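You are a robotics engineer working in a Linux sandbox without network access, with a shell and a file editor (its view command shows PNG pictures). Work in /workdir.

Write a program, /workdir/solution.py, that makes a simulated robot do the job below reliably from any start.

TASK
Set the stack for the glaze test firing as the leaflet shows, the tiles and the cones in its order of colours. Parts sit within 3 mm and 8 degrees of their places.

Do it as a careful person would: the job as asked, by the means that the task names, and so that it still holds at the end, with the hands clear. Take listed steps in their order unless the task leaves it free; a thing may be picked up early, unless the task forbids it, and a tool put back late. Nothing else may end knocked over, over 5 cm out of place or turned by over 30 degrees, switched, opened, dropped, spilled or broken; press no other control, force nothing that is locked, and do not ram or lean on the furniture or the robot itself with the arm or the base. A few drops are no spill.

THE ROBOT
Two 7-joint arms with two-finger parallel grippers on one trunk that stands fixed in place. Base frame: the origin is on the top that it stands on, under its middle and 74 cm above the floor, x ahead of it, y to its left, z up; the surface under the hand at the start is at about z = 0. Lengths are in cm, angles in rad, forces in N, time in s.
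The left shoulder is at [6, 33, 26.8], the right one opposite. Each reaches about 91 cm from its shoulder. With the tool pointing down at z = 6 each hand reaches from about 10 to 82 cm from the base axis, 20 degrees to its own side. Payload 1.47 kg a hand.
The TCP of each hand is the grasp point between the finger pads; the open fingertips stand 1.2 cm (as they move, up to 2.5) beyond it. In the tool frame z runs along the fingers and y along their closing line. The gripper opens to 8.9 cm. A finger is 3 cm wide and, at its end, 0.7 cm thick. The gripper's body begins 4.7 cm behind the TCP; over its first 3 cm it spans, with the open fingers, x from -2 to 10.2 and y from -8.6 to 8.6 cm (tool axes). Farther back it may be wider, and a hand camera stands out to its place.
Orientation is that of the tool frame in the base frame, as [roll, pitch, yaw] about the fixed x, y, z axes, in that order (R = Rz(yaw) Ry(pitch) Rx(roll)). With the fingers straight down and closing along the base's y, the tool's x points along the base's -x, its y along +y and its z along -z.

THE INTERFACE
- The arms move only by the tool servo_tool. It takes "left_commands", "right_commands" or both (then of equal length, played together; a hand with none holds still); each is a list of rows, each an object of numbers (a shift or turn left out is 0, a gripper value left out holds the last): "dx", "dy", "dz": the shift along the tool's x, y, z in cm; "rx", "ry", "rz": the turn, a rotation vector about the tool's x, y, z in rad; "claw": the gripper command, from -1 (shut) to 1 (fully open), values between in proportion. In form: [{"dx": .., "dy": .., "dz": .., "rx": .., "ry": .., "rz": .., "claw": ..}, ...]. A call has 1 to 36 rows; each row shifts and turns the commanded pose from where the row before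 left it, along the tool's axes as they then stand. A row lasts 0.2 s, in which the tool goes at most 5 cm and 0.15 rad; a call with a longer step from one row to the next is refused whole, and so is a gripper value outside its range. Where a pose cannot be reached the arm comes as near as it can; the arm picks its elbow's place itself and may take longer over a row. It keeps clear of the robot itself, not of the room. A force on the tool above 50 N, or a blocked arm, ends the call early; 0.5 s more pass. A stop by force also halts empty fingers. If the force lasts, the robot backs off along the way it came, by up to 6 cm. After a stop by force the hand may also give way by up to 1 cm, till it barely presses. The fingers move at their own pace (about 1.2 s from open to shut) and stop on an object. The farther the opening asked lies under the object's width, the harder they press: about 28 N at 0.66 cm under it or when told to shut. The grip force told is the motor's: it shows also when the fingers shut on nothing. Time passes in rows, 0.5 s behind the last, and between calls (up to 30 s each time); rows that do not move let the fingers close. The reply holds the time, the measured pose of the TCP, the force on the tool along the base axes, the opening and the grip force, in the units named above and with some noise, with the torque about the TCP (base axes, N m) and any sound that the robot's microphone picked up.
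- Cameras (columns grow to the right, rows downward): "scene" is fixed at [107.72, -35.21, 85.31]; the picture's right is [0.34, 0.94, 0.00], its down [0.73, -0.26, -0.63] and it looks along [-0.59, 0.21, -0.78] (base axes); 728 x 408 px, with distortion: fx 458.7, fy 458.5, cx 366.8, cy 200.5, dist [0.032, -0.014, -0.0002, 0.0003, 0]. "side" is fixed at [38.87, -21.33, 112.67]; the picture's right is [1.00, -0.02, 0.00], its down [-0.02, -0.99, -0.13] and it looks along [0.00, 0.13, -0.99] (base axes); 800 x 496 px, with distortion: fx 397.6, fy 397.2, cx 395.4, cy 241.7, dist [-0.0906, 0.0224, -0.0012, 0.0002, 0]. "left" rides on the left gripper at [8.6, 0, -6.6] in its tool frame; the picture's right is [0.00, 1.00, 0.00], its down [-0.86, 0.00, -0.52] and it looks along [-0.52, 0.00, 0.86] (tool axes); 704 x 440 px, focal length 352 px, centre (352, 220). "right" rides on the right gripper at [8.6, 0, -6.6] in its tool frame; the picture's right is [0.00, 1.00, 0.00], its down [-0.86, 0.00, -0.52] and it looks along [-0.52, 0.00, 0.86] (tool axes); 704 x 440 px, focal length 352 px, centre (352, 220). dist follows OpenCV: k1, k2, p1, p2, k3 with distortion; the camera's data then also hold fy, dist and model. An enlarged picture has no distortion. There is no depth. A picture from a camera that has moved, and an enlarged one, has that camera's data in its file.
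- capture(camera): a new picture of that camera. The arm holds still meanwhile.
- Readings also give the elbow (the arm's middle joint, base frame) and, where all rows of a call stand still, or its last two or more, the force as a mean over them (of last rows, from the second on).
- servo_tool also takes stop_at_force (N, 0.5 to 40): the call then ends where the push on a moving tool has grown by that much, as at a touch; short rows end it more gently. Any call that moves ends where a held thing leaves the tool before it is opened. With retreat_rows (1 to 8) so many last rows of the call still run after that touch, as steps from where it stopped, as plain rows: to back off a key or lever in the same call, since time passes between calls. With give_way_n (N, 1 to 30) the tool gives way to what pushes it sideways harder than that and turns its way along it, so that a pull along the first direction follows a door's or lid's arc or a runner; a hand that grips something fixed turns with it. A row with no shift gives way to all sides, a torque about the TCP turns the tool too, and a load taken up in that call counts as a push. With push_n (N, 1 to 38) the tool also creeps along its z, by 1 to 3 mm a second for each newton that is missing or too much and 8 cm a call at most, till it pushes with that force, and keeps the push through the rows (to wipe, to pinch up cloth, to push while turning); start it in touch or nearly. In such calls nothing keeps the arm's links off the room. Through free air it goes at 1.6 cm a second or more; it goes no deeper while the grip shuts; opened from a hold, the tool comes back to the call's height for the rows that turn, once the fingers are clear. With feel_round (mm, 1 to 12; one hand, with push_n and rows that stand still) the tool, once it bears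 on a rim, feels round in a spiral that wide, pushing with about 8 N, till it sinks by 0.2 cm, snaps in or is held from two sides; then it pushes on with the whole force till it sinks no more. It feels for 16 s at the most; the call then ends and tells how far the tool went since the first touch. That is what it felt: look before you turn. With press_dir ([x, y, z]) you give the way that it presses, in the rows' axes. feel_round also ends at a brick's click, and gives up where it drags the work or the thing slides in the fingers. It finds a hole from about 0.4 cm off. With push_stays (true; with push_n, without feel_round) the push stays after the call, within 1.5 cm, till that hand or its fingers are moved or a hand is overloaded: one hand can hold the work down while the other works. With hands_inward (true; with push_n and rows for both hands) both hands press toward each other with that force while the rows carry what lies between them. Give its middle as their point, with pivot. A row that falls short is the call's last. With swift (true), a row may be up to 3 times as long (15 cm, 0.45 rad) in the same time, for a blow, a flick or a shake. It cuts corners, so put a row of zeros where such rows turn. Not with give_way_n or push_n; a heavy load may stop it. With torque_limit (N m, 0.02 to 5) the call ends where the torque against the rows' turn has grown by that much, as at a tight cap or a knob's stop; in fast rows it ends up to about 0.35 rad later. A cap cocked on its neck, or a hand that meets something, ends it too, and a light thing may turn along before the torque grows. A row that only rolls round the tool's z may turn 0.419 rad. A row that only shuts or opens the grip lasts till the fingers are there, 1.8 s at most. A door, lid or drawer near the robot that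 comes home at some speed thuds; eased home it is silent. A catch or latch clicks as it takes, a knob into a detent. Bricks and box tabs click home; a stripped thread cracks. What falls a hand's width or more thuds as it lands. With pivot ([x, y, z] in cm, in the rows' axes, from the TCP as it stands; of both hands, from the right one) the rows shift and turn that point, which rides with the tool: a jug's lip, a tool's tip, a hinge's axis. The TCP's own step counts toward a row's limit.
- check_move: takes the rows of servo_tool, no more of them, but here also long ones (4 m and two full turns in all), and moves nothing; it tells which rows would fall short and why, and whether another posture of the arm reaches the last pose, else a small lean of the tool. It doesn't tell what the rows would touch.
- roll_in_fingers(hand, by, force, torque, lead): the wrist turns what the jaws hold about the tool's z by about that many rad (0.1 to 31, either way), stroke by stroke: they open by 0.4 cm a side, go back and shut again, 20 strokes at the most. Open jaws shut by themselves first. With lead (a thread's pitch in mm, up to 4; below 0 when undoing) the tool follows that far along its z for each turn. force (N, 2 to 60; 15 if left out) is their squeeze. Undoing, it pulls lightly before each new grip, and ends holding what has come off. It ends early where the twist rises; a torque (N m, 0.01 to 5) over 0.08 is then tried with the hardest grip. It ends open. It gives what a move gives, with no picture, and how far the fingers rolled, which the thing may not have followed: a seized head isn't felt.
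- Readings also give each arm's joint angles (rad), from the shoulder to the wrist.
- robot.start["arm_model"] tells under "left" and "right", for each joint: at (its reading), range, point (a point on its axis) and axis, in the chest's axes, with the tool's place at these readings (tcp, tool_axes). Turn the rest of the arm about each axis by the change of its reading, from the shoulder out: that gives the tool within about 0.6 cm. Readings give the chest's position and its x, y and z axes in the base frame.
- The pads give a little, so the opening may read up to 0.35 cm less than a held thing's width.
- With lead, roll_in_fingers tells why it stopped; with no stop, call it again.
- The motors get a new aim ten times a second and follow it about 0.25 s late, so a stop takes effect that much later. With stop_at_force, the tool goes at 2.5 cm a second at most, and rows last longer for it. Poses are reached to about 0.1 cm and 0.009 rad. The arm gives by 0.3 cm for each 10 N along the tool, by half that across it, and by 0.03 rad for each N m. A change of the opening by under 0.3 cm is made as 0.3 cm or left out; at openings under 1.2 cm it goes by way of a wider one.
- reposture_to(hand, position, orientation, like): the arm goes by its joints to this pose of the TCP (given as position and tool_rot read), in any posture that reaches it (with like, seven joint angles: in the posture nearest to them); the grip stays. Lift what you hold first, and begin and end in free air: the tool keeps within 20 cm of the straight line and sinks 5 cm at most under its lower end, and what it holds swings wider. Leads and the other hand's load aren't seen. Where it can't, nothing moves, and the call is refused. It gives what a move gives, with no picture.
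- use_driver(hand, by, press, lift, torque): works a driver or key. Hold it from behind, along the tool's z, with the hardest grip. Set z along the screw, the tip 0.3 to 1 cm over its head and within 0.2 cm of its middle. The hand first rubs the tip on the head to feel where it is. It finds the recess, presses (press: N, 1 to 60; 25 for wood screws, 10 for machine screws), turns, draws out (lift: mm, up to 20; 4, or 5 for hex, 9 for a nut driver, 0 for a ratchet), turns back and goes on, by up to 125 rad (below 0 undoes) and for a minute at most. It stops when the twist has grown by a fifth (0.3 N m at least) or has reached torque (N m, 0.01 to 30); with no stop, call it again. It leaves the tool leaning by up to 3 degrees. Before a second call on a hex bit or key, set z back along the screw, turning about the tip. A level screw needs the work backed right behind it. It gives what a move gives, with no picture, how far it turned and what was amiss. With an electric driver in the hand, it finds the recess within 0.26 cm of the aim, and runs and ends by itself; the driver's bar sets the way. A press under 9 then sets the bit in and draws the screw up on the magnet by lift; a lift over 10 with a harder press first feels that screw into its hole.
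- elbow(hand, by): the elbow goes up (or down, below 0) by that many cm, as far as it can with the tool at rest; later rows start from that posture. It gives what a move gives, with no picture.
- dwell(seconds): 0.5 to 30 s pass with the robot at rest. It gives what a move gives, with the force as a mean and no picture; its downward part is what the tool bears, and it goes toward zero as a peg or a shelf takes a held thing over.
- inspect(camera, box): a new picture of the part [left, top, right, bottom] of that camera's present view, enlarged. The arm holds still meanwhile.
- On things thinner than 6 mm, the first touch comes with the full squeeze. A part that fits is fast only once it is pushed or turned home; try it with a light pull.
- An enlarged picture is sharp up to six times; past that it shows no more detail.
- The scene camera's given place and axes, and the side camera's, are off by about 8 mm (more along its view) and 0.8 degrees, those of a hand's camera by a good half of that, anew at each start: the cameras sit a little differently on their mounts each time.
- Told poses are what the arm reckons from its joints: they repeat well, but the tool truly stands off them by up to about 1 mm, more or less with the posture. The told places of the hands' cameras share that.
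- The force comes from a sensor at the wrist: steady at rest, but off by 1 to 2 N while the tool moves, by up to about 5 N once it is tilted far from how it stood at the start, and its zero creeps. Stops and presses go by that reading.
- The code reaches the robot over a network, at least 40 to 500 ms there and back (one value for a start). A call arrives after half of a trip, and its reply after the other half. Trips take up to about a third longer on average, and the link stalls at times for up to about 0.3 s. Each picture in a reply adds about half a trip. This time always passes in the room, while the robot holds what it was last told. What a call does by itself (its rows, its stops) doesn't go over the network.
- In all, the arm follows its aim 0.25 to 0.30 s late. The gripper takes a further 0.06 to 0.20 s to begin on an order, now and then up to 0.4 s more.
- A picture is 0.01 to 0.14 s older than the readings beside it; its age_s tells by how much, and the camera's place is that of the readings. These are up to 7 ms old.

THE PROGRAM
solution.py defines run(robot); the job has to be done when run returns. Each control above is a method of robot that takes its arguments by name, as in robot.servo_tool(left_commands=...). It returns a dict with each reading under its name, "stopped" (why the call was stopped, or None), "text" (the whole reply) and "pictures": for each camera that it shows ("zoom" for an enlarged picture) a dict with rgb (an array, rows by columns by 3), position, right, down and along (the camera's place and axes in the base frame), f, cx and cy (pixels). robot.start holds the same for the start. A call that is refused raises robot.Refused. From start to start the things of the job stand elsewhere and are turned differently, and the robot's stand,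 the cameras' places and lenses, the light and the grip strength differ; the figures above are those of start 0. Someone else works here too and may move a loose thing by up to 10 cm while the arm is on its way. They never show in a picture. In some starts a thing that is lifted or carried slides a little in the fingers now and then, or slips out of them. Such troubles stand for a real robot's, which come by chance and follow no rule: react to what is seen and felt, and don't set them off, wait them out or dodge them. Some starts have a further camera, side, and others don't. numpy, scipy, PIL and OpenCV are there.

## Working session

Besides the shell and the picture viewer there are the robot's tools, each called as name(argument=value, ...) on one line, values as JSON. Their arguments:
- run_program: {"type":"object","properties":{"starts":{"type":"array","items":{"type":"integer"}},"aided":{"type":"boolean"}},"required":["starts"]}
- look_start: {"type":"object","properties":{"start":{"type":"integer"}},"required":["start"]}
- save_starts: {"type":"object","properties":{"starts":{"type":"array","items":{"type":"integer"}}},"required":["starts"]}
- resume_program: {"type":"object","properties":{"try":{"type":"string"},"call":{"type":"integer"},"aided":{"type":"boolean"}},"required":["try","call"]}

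Start 0 reads:
t: 0.0
left_position: [37.38, 11.51, 34.18]
left_tool_rot: [3.142, 0.0, 3.14]
left_contact_force: [0.0, 0.0, 0.0]
left_wrist_torque: [0.0, 0.0, 0.0]
left_width: 8.89
left_finger_force: 0.1
left_joint angles: [0.782, -0.337, -0.15, 2.049, -0.049, 1.426, -2.496]
left_elbow: [3.21, 36.9, 56.19]
right_position: [39.48, -24.16, 29.73]
right_tool_rot: [-3.141, 0.0, 3.14]
right_contact_force: [0.0, 0.0, 0.0]
right_wrist_torque: [0.0, 0.0, 0.0]
right_width: 8.89
right_finger_force: 0.1
right_joint angles: [1.314, -0.712, -0.78, 2.246, -0.482, 1.459, -2.412]
right_elbow: [5.39, -49.68, 51.41]
chest position: [-0.01, 0.0, 26.8]
chest axes: [[1.0, -0.0002, 0.0], [0.0002, 1.0, 0.0], [0.0, 0.0, 1.0]]
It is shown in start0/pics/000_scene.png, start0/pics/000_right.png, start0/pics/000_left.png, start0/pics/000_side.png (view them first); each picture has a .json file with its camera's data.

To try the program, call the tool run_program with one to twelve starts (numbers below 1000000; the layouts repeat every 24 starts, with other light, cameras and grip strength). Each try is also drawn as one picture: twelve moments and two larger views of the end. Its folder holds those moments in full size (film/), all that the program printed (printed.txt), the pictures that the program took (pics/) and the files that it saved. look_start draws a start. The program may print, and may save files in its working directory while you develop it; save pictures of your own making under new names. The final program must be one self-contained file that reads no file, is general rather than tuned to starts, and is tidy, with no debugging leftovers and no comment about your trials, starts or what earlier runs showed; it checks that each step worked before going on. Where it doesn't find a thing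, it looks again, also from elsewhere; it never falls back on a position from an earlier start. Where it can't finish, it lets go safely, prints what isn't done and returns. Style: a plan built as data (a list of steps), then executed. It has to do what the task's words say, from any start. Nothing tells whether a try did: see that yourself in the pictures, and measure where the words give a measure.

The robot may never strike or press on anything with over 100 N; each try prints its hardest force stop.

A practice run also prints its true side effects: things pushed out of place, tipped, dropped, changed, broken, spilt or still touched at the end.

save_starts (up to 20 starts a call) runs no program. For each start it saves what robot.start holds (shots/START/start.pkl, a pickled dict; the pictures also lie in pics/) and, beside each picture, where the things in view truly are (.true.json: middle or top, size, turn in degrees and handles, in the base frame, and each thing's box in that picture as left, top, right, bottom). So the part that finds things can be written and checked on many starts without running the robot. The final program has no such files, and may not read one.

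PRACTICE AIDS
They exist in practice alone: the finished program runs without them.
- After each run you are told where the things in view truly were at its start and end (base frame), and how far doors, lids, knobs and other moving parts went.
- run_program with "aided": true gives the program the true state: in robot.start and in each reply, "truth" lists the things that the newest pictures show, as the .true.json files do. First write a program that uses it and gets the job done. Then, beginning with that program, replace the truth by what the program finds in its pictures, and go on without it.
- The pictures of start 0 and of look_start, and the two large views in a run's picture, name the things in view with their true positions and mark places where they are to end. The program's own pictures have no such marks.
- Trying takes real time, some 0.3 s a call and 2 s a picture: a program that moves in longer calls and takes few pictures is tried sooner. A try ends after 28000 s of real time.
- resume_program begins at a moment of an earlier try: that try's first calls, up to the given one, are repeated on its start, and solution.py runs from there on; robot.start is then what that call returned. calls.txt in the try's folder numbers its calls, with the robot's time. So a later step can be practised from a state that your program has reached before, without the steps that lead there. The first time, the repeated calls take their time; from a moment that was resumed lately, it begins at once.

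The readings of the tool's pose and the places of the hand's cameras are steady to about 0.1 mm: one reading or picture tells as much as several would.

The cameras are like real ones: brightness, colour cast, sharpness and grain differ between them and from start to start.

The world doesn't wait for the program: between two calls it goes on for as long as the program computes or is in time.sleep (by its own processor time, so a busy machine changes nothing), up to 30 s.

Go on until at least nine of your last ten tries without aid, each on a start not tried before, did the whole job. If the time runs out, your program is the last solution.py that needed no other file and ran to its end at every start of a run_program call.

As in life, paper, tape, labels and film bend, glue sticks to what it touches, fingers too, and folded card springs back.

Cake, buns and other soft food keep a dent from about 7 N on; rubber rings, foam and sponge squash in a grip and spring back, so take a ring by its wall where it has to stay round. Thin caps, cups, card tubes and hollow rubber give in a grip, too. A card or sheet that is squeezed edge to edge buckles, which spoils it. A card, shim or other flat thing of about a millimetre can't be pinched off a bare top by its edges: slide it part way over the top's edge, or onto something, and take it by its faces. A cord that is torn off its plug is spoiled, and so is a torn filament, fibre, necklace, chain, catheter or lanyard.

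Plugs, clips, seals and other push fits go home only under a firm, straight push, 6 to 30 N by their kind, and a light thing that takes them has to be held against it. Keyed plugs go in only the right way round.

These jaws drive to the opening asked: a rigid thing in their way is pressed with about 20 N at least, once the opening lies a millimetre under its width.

```bash
cd /workdir && ls -laR . | head -50 && cat start0/pics/*.json
```

```text
.:
total 16
drwxr-xr-x  4 agent agent 4096 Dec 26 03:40 .
drwxr-xr-x 22 root  root  4096 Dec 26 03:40 ..
drwxr-xr-x  2 agent agent 4096 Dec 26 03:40 pics
drwxr-xr-x  3 agent agent 4096 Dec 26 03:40 start0

./pics:
total 8
drwxr-xr-x 2 agent agent 4096 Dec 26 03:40 .
drwxr-xr-x 4 agent agent 4096 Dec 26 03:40 ..

./start0:
total 12
drwxr-xr-x 3 agent agent 4096 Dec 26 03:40 .
drwxr-xr-x 4 agent agent 4096 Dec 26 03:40 ..
drwxr-xr-x 2 agent agent 4096 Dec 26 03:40 pics

./start0/pics:
total 1876
drwxr-xr-x 2 agent agent   4096 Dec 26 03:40 .
drwxr-xr-x 3 agent agent   4096 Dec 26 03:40 ..
-rw-r--r-- 1 agent agent    193 Jan  1  1970 000_left.json
-rw-r--r-- 1 agent agent 480163 Jan  1  1970 000_left.png
-rw-r--r-- 1 agent agent    195 Jan  1  1970 000_right.json
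-rw-r--r-- 1 agent agent 394288 Jan  1  1970 000_right.png
-rw-r--r-- 1 agent agent    270 Jan  1  1970 000_scene.json
-rw-r--r-- 1 agent agent 478223 Jan  1  1970 000_scene.png
-rw-r--r-- 1 agent agent    271 Jan  1  1970 000_side.json
-rw-r--r-- 1 agent agent 536157 Jan  1  1970 000_side.png
{"position": [28.74, 11.53, 40.87], "right": [0.0013, 1.0, -0.0004], "down": [0.8561, -0.0009, 0.5169], "along": [0.5169, -0.001, -0.8561], "f": 352.1, "cx": 352.0, "cy": 220.0, "age_s": 0.045}{"position": [30.79, -24.16, 36.49], "right": [0.0007, 1.0, -0.0004], "down": [0.8554, -0.0003, 0.5181], "along": [0.5181, -0.0007, -0.8554], "f": 352.1, "cx": 352.0, "cy": 220.0, "age_s": 0.052}{"position": [107.72, -35.21, 85.31], "right": [0.3375, 0.9413, 0.0], "down": [0.7343, -0.2633, -0.6257], "along": [-0.589, 0.2112, -0.78], "f": 458.7, "cx": 366.8, "cy": 200.5, "fy": 458.5, "dist": [0.032, -0.014, -0.0002, 0.0003, 0], "model": "radial", "age_s": 0.069}{"position": [38.87, -21.33, 112.67], "right": [0.9998, -0.0205, 0.0], "down": [-0.0203, -0.9913, -0.13], "along": [0.0027, 0.13, -0.9915], "f": 397.6, "cx": 395.4, "cy": 241.7, "fy": 397.2, "dist": [-0.0906, 0.0224, -0.0012, 0.0002, 0], "model": "radial", "age_s": 0.11}
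```

View /workdir/start0/pics/000_scene.png

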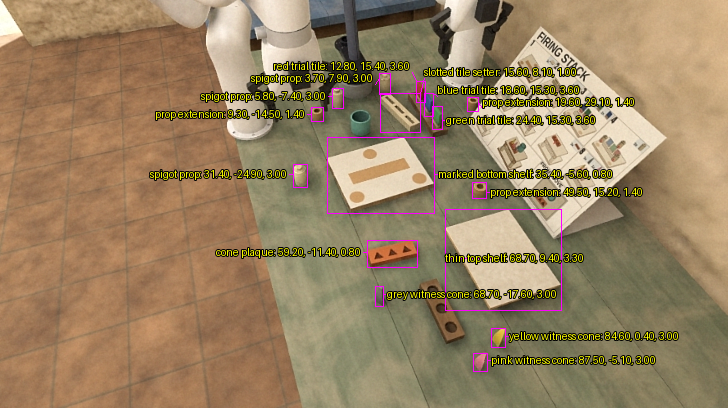

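View /workdir/start0/pics/000_right.png

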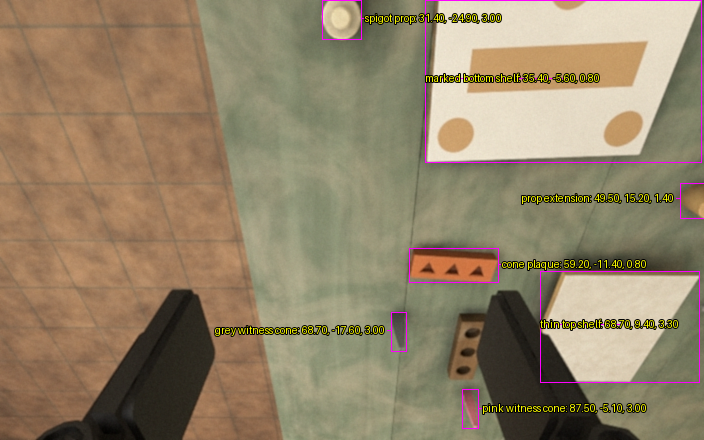

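View /workdir/start0/pics/000_left.png

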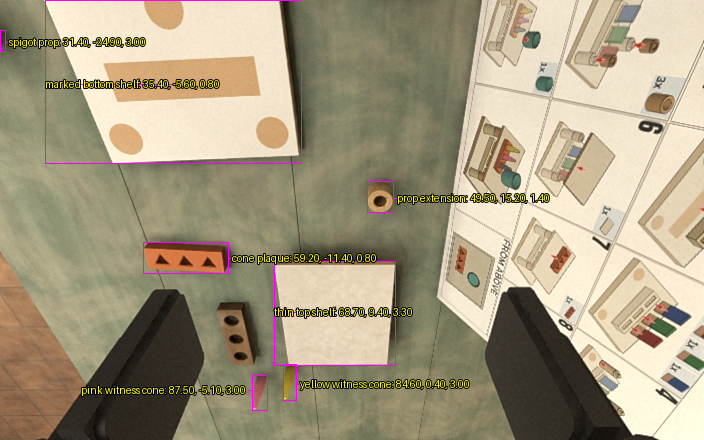

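View /workdir/start0/pics/000_side.png

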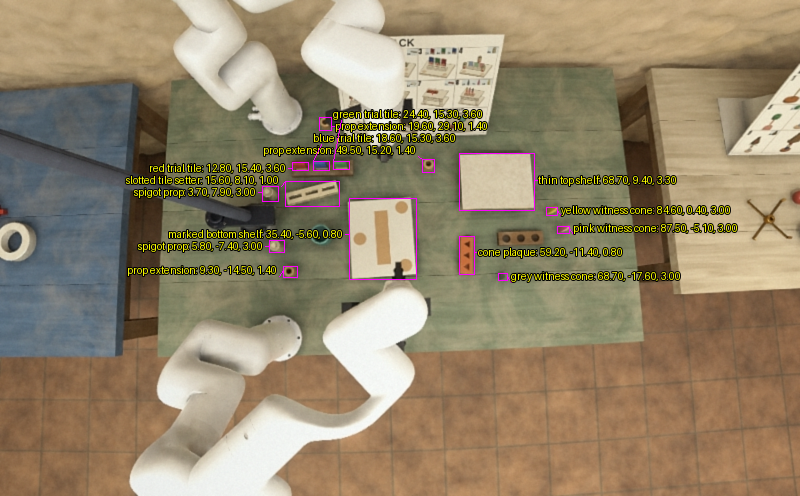

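save_starts(starts=[0,1,2,3,4,5,6,7,8,9,10,11])

```text
shots/0: start.pkl, pics/000_scene.true.json, pics/000_right.true.json, pics/000_left.true.json, pics/000_side.true.json
shots/1: start.pkl, pics/000_scene.true.json, pics/000_right.true.json, pics/000_left.true.json, pics/000_side.true.json
shots/2: start.pkl, pics/000_scene.true.json, pics/000_right.true.json, pics/000_left.true.json, pics/000_side.true.json
shots/3: start.pkl, pics/000_scene.true.json, pics/000_right.true.json, pics/000_left.true.json, pics/000_side.true.json
shots/4: start.pkl, pics/000_scene.true.json, pics/000_right.true.json, pics/000_left.true.json, pics/000_side.true.json
shots/5: start.pkl, pics/000_scene.true.json, pics/000_right.true.json, pics/000_left.true.json, pics/000_side.true.json
shots/6: start.pkl, pics/000_scene.true.json, pics/000_right.true.json, pics/000_left.true.json, pics/000_side.true.json
shots/7: start.pkl, pics/000_scene.true.json, pics/000_right.true.json, pics/000_left.true.json, pics/000_side.true.json
shots/8: start.pkl, pics/000_scene.true.json, pics/000_right.true.json, pics/000_left.true.json, pics/000_side.true.json
shots/9: start.pkl, pics/000_scene.true.json, pics/000_right.true.json, pics/000_left.true.json, pics/000_side.true.json
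shots/10: start.pkl, pics/000_scene.true.json, pics/000_right.true.json, pics/000_left.true.json, pics/000_side.true.json
shots/11: start.pkl, pics/000_scene.true.json, pics/000_right.true.json, pics/000_left.true.json, pics/000_side.true.json
```

```bash
cd /workdir && nproc && free -g && python3 -c "
import sys, numpy, scipy, cv2, PIL
print(sys.version, numpy.__version__, scipy.__version__, cv2.__version__, PIL.__version__)"; pip list 2>/dev/null | head -60; which gcc g++ cc
```

```text
2
               total        used        free      shared  buff/cache   available
Mem:               3           0           3           0           0           3
Swap:              0           0           0
3.13.15 (main, Aug  5 2026, 12:25:43) [GCC 15.3.0] 2.3.5 1.16.1 4.12.0 12.3.0which: no gcc in (/usr/local/sbin:/usr/local/bin:/usr/sbin:/usr/bin:/sbin:/bin)
which: no g++ in (/usr/local/sbin:/usr/local/bin:/usr/sbin:/usr/bin:/sbin:/bin)
which: no cc in (/usr/local/sbin:/usr/local/bin:/usr/sbin:/usr/bin:/sbin:/bin)
```

save_starts(starts=[12,13,14,15,16,17,18,19,20,21,22,23])

```text
shots/12: start.pkl, pics/000_scene.true.json, pics/000_right.true.json, pics/000_left.true.json, pics/000_side.true.json
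shots/13: start.pkl, pics/000_scene.true.json, pics/000_right.true.json, pics/000_left.true.json, pics/000_side.true.json
shots/14: start.pkl, pics/000_scene.true.json, pics/000_right.true.json, pics/000_left.true.json, pics/000_side.true.json
shots/15: start.pkl, pics/000_scene.true.json, pics/000_right.true.json, pics/000_left.true.json, pics/000_side.true.json
shots/16: start.pkl, pics/000_scene.true.json, pics/000_right.true.json, pics/000_left.true.json, pics/000_side.true.json
shots/17: start.pkl, pics/000_scene.true.json, pics/000_right.true.json, pics/000_left.true.json, pics/000_side.true.json
shots/18: start.pkl, pics/000_scene.true.json, pics/000_right.true.json, pics/000_left.true.json, pics/000_side.true.json
shots/19: start.pkl, pics/000_scene.true.json, pics/000_right.true.json, pics/000_left.true.json, pics/000_side.true.json
shots/20: start.pkl, pics/000_scene.true.json, pics/000_right.true.json, pics/000_left.true.json, pics/000_side.true.json
shots/21: start.pkl, pics/000_scene.true.json, pics/000_right.true.json, pics/000_left.true.json, pics/000_side.true.json
shots/22: start.pkl, pics/000_scene.true.json, pics/000_right.true.json, pics/000_left.true.json, pics/000_side.true.json
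shots/23: start.pkl, pics/000_scene.true.json, pics/000_right.true.json, pics/000_left.true.json, pics/000_side.true.json
```

```bash
cd /workdir && ls shots/0 shots/0/pics && cat shots/0/pics/000_scene.true.json && echo && cat shots/0/pics/000_side.true.json | head -c 1500 && python3 -c "
import pickle
d=pickle.load(open('shots/0/start.pkl','rb'))
for k,v in d.items():
    if k=='pictures':
        for c,p in v.items():
            print(c,{a:(b if a!='rgb' else b.shape) for a,b in p.items()})
    else: print(k,':',v)
"
```

```text
shots/0:
pics
start.pkl

shots/0/pics:
000_left.json
000_left.png
000_left.true.json
000_right.json
000_right.png
000_right.true.json
000_scene.json
000_scene.png
000_scene.true.json
000_side.json
000_side.png
000_side.true.json
{"time_s": 0.0, "things": [{"name": "marked bottom shelf", "centre": [35.4, -5.6, 0.8], "size": [22.0, 18.0, 1.6], "yaw": 92.0, "tilt": 0, "foot_top_z": [0.0, 1.6], "box": [327, 137, 434, 213]}, {"name": "spigot prop", "centre": [5.8, -7.4, 3.0], "size": [3.0, 3.0, 5.9], "yaw": -79.0, "tilt": 0, "foot_top_z": [0.0, 5.9], "box": [332, 88, 343, 108]}, {"name": "prop extension", "centre": [49.5, 15.2, 1.4], "size": [3.0, 3.0, 2.8], "yaw": 164.0, "tilt": 0, "foot_top_z": [0.0, 2.8], "box": [472, 182, 486, 198]}, {"name": "spigot prop", "centre": [31.4, -24.9, 3.0], "size": [3.0, 3.0, 5.9], "yaw": -48.0, "tilt": 0, "foot_top_z": [0.0, 5.9], "box": [293, 164, 307, 187]}, {"name": "prop extension", "centre": [9.3, -14.5, 1.4], "size": [3.0, 3.0, 2.8], "yaw": 173.0, "tilt": 0, "foot_top_z": [0.0, 2.8], "box": [311, 107, 323, 121]}, {"name": "spigot prop", "centre": [3.7, 7.9, 3.0], "size": [3.0, 3.0, 5.9], "yaw": 34.0, "tilt": 0, "foot_top_z": [0.0, 5.9], "box": [379, 73, 390, 94]}, {"name": "prop extension", "centre": [19.6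, 29.1, 1.4], "size": [3.0, 3.0, 2.8], "yaw": 22.0, "tilt": 0, "foot_top_z": [0.0, 2.8], "box": [467, 97, 478, 111]}, {"name": "slotted tile setter", "centre": [15.6, 8.1, 1.0], "size": [15.0, 3.4, 2.0], "yaw": 13.0, "tilt": 0, "foot_top_z": [0.0, 2.0], "box": [380, 93, 420, 132]}, {"name": "blue trial tile", "centre": [18.6, 15.3, 3.6], "size": [3.6, 0.8, 6.0], "yaw": -1.0, "tilt": 0, "foot_top_z": [0.6, 6.6], "box": [424, 93, 433, 116]}, {"name": "green trial tile", "centre": [24.4, 15.3, 3.6], "size": [3.6, 0.8, 6.0], "yaw": -1.0, "tilt": 0, "foot_top_z": [0.6, 6.6], "box": [432, 106, 442, 129]}, {"name": "red trial tile", "centre": [12.8, 15.4, 3.6], "size": [3.6, 0.8, 6.0], "yaw": -1.0, "tilt": 0, "foot_top_z": [0.6, 6.6], "box": [416, 81, 425, 102]}, {"name": "thin top shelf", "centre": [68.7, 9.4, 3.3], "size": [20.5, 16.0, 0.9], "yaw": 0.0, "tilt": 0, "foot_top_z": [2.8, 3.7], "box": [445, 209, 561, 310]}, {"name": "cone plaque", "centre": [59.2, -11.4, 0.8], "size": [10.5, 3.6, 1.6], "yaw": 86.0, "tilt": 0, "foot_top_z": [0.0, 1.6], "box": [367, 240, 417, 267]}, {"name": "yellow witness cone", "centre": [84.6, 0.4, 3.0], "size": [1.8, 1.6, 6.0], "yaw": -110.0, "tilt": 0, "foot_top_z": [0.0, 6.0], "box": [491, 328, 505, 347]}, {"name": "pink witness cone", "centre": [87.5, -5.1, 3.0], "size": [1.8, 1.6, 6.0], "yaw": -107.0, "tilt": 0, "foot_top_z": [0.0, 6.0], "box": [473, 353, 487, 371]}, {"name": "grey witness cone", "centre": [68.7, -17.6, 3.0], "size": [1.8, 1.6, 6.0], "yaw": 33.0, "tilt": 0, "foot_top_z": [0.0, 6.0], "box": [375, 286, 383, 306]}]}
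{"time_s": 0.0, "things": [{"name": "marked bottom shelf", "centre": [35.4, -5.6, 0.8], "size": [22.0, 18.0, 1.6], "yaw": 92.0, "tilt": 0, "foot_top_z": [0.0, 1.6], "box": [349, 198, 416, 279]}, {"name": "spigot prop", "centre": [5.8, -7.4, 3.0], "size": [3.0, 3.0, 5.9], "yaw": -79.0, "tilt": 0, "foot_top_z": [0.0, 5.9], "box": [269, 240, 284, 252]}, {"name": "prop extension", "centre": [49.5, 15.2, 1.4], "size": [3.0, 3.0, 2.8], "yaw": 164.0, "tilt": 0, "foot_top_z": [0.0, 2.8], "box": [422, 159, 434, 172]}, {"name": "spigot prop", "centre": [31.4, -24.9, 3.0], "size": [3.0, 3.0, 5.9], "yaw": -48.0, "tilt": 0, "foot_top_z": [0.0, 5.9]}, {"name": "prop extension", "centre": [9.3, -14.5, 1.4], "size": [3.0, 3.0, 2.8], "yaw": 173.0, "tilt": 0, "foot_top_z": [0.0, 2.8], "box": [283, 266, 297, 277]}, {"name": "spigot prop", "centre": [3.7, 7.9, 3.0], "size": [3.0, 3.0, 5.9], "yaw": 34.0, "tilt": 0, "foot_top_z": [0.0, 5.9], "box": [262, 186, 278, 201]}, {"name": "prop extension", "centre": [19.6, 29.1, 1.4], "size": [3.0, 3.0, 2.8], "yaw": 22.0, "tilt": 0, "foot_top_z": [0.0, 2.8], "box": [319, 117, 331, 130]}, {"name": "slotted tile setter", "centre": [15.6, 8.1, 1.0], "size": [15.0, 3.4, 2.0], "yaw": 13.0, "tilt": 0, "foot_top_z": [0.0, 2.0], "box": [285, 181, 339, 206]}, {"name": "blue trial tile", "centre": [18.6, 15.3, 3.6], "size": [3.6, 0.8, 6.0], "yaw": -1.0, "tilt": 0, "foot_top_z": [0.6, 6.6], "box": [313, 161, 329, 170]}, {"name": "green trial tile", "centre": [24.4, 1stopped : None
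text : t: 0.0
left_position: [37.38, 11.51, 34.18]
left_tool_rot: [3.142, 0.0, 3.14]
left_contact_force: [0.0, 0.0, 0.0]
left_wrist_torque: [0.0, 0.0, 0.0]
left_width: 8.89
left_finger_force: 0.1
left_joint angles: [0.782, -0.337, -0.15, 2.049, -0.049, 1.426, -2.496]
left_elbow: [3.21, 36.9, 56.19]
right_position: [39.48, -24.16, 29.73]
right_tool_rot: [-3.141, 0.0, 3.14]
right_contact_force: [0.0, 0.0, 0.0]
right_wrist_torque: [0.0, 0.0, 0.0]
right_width: 8.89
right_finger_force: 0.1
right_joint angles: [1.314, -0.712, -0.78, 2.246, -0.482, 1.459, -2.412]
right_elbow: [5.39, -49.68, 51.41]
chest position: [-0.01, 0.0, 26.8]
chest axes: [[1.0, -0.0002, 0.0], [0.0002, 1.0, 0.0], [0.0, 0.0, 1.0]]
t : 0.0
left_position : [37.38, 11.51, 34.18]
left_tool_rot : [3.142, 0.0, 3.14]
left_contact_force : [0.0, 0.0, 0.0]
left_wrist_torque : [0.0, 0.0, 0.0]
left_width : 8.89
left_finger_force : 0.1
left_joint angles : [0.782, -0.337, -0.15, 2.049, -0.049, 1.426, -2.496]
left_elbow : [3.21, 36.9, 56.19]
right_position : [39.48, -24.16, 29.73]
right_tool_rot : [-3.141, 0.0, 3.14]
right_contact_force : [0.0, 0.0, 0.0]
right_wrist_torque : [0.0, 0.0, 0.0]
right_width : 8.89
right_finger_force : 0.1
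right_joint angles : [1.314, -0.712, -0.78, 2.246, -0.482, 1.459, -2.412]
right_elbow : [5.39, -49.68, 51.41]
chest position : [-0.01, 0.0, 26.8]
chest axes : [[1.0, -0.0002, 0.0], [0.0002, 1.0, 0.0], [0.0, 0.0, 1.0]]
scene {'position': array([107.72, -35.21,  85.31]), 'right': array([0.3375, 0.9413, 0.    ]), 'down': array([ 0.7343, -0.2633, -0.6257]), 'along': array([-0.589 ,  0.2112, -0.78  ]), 'f': 458.7, 'cx': 366.8, 'cy': 200.5, 'fy': 458.5, 'dist': array([ 0.032 , -0.014 , -0.0002,  0.0003,  0.    ]), 'model': 'radial', 'age_s': 0.069, 'rgb': (408, 728, 3)}
right {'position': array([ 30.79, -24.16,  36.49]), 'right': array([ 7.e-04,  1.e+00, -4.e-04]), 'down': array([ 8.554e-01, -3.000e-04,  5.181e-01]), 'along': array([ 5.181e-01, -7.000e-04, -8.554e-01]), 'f': 352.1, 'cx': 352.0, 'cy': 220.0, 'age_s': 0.052, 'rgb': (440, 704, 3)}
left {'position': array([28.74, 11.53, 40.87]), 'right': array([ 1.3e-03,  1.0e+00, -4.0e-04]), 'down': array([ 0.8561, -0.0009,  0.5169]), 'along': array([ 0.5169, -0.001 , -0.8561]), 'f': 352.1, 'cx': 352.0, 'cy': 220.0, 'age_s': 0.045, 'rgb': (440, 704, 3)}
side {'position': array([ 38.87, -21.33, 112.67]), 'right': array([ 0.9998, -0.0205,  0.    ]), 'down': array([-0.0203, -0.9913, -0.13  ]), 'along': array([ 0.0027,  0.13  , -0.9915]), 'f': 397.6, 'cx': 395.4, 'cy': 241.7, 'fy': 397.2, 'dist': array([-0.0906,  0.0224, -0.0012,  0.0002,  0.    ]), 'model': 'radial', 'age_s': 0.11, 'rgb': (496, 800, 3)}
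arm_model : {'left': {'at': [0.78226, -0.33615, -0.1501, 2.04919, -0.04939, 1.42524, -2.49565], 'range': [[-3.05433, 3.05433], [-2.02458, 2.05949], [-3.05433, 3.05433], [-0.05236, 3.15905], [-3.05433, 3.05433], [-1.65806, 3.10669], [-3.05433, 3.05433]], 'point': [[6.0, 33.0, 0.0], [6.0, 33.0, 0.0], [-0.86, 39.81, 27.66], [3.17, 36.92, 29.38], [31.33, 16.1, 32.07], [31.33, 16.1, 32.07], [37.38, 11.51, 22.37]], 'axis': [[0.0, 0.0, -1.0], [0.7049, 0.7093, 0.0], [0.234, -0.2326, -0.944], [0.5968, 0.8009, -0.0494], [-0.7891, 0.5969, 0.1451], [0.6033, 0.7975, -0.0005], [0.0003, 0.0004, 1.0]], 'slides': [False, False, False, False, False, False, False], 'tcp': [37.38, 11.51, 7.39], 'tool_axes': [[-1.0, 0.0016, 0.0003], [0.0016, 1.0, -0.0004], [-0.0003, -0.0004, -1.0]]}, 'right': {'at': [1.31423, -0.7114, -0.78069, 2.24659, -0.48189, 1.45857, -2.4117], 'range': [[-3.05433, 3.05433], [-2.02458, 2.05949], [-3.05433, 3.05433], [-0.05236, 3.15905], [-3.05433, 3.05433], [-1.65806, 3.10669], [-3.05433, 3.05433]], 'point': [[6.0, -33.0, 0.0], [6.0, -33.0, 0.0], [1.15, -51.51, 22.2], [5.44, -49.71, 24.63], [33.79, -29.2, 27.63], [33.79, -29.2, 27.63], [39.46, -24.15, 17.93]], 'axis': [[0.0, 0.0, 1.0], [-0.9673, 0.2537, 0.0], [-0.1657, -0.6316, 0.7574], [-0.552, 0.6958, 0.4595], [0.7413, 0.6618, -0.1119], [-0.6661, 0.7459, -0.0011], [0.0009, -0.0007, -1.0]], 'slides': [False, False, False, False, False, False, False], 'tcp': [39.47, -24.16, 2.95], 'tool_axes': [[-1.0, 0.0009, -0.0009], [0.0009, 1.0, -0.0007], [0.0009, -0.0007, -1.0]]}}
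```

```bash
cd /workdir && mkdir -p tmp && cat > tmp/mont.py <<'E'
import pickle,numpy as np,cv2,sys
for cam in ['scene','side','left','right']:
  for g in range(2):
    ims=[]
    for s in range(g*12,g*12+12):
        d=pickle.load(open(f'shots/{s}/start.pkl','rb'))
        if cam in d['pictures']:
            im=d['pictures'][cam]['rgb'][...,::-1].copy()
        else: im=np.zeros((400,700,3),np.uint8)
        print(s,cam,im.shape) if cam in('scene','side') else None
        im=cv2.resize(im,(660,380),interpolation=cv2.INTER_AREA)
        cv2.putText(im,str(s),(5,25),0,0.9,(0,0,255),2)
        ims.append(im)
    cv2.imwrite(f'tmp/m_{cam}_{g}.png',np.vstack([np.hstack(ims[i*3:i*3+3]) for i in range(4)]))
E
python3 tmp/mont.py | tr '\n' ';'
```

```text
0 scene (408, 728, 3);1 scene (408, 728, 3);2 scene (408, 728, 3);3 scene (408, 728, 3);4 scene (408, 728, 3);5 scene (408, 728, 3);6 scene (408, 728, 3);7 scene (408, 728, 3);8 scene (408, 728, 3);9 scene (408, 728, 3);10 scene (408, 728, 3);11 scene (408, 728, 3);12 scene (408, 728, 3);13 scene (408, 728, 3);14 scene (408, 728, 3);15 scene (408, 728, 3);16 scene (408, 728, 3);17 scene (408, 728, 3);18 scene (408, 728, 3);19 scene (408, 728, 3);20 scene (408, 728, 3);21 scene (408, 728, 3);22 scene (408, 728, 3);23 scene (408, 728, 3);0 side (496, 800, 3);1 side (496, 800, 3);2 side (496, 800, 3);3 side (496, 800, 3);4 side (496, 800, 3);5 side (496, 800, 3);6 side (496, 800, 3);7 side (496, 800, 3);8 side (496, 800, 3);9 side (496, 800, 3);10 side (496, 800, 3);11 side (496, 800, 3);12 side (496, 800, 3);13 side (496, 800, 3);14 side (496, 800, 3);15 side (496, 800, 3);16 side (496, 800, 3);17 side (496, 800, 3);18 side (496, 800, 3);19 side (496, 800, 3);20 side (496, 800, 3);21 side (496, 800, 3);22 side (496, 800, 3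);23 side (496, 800, 3);
```

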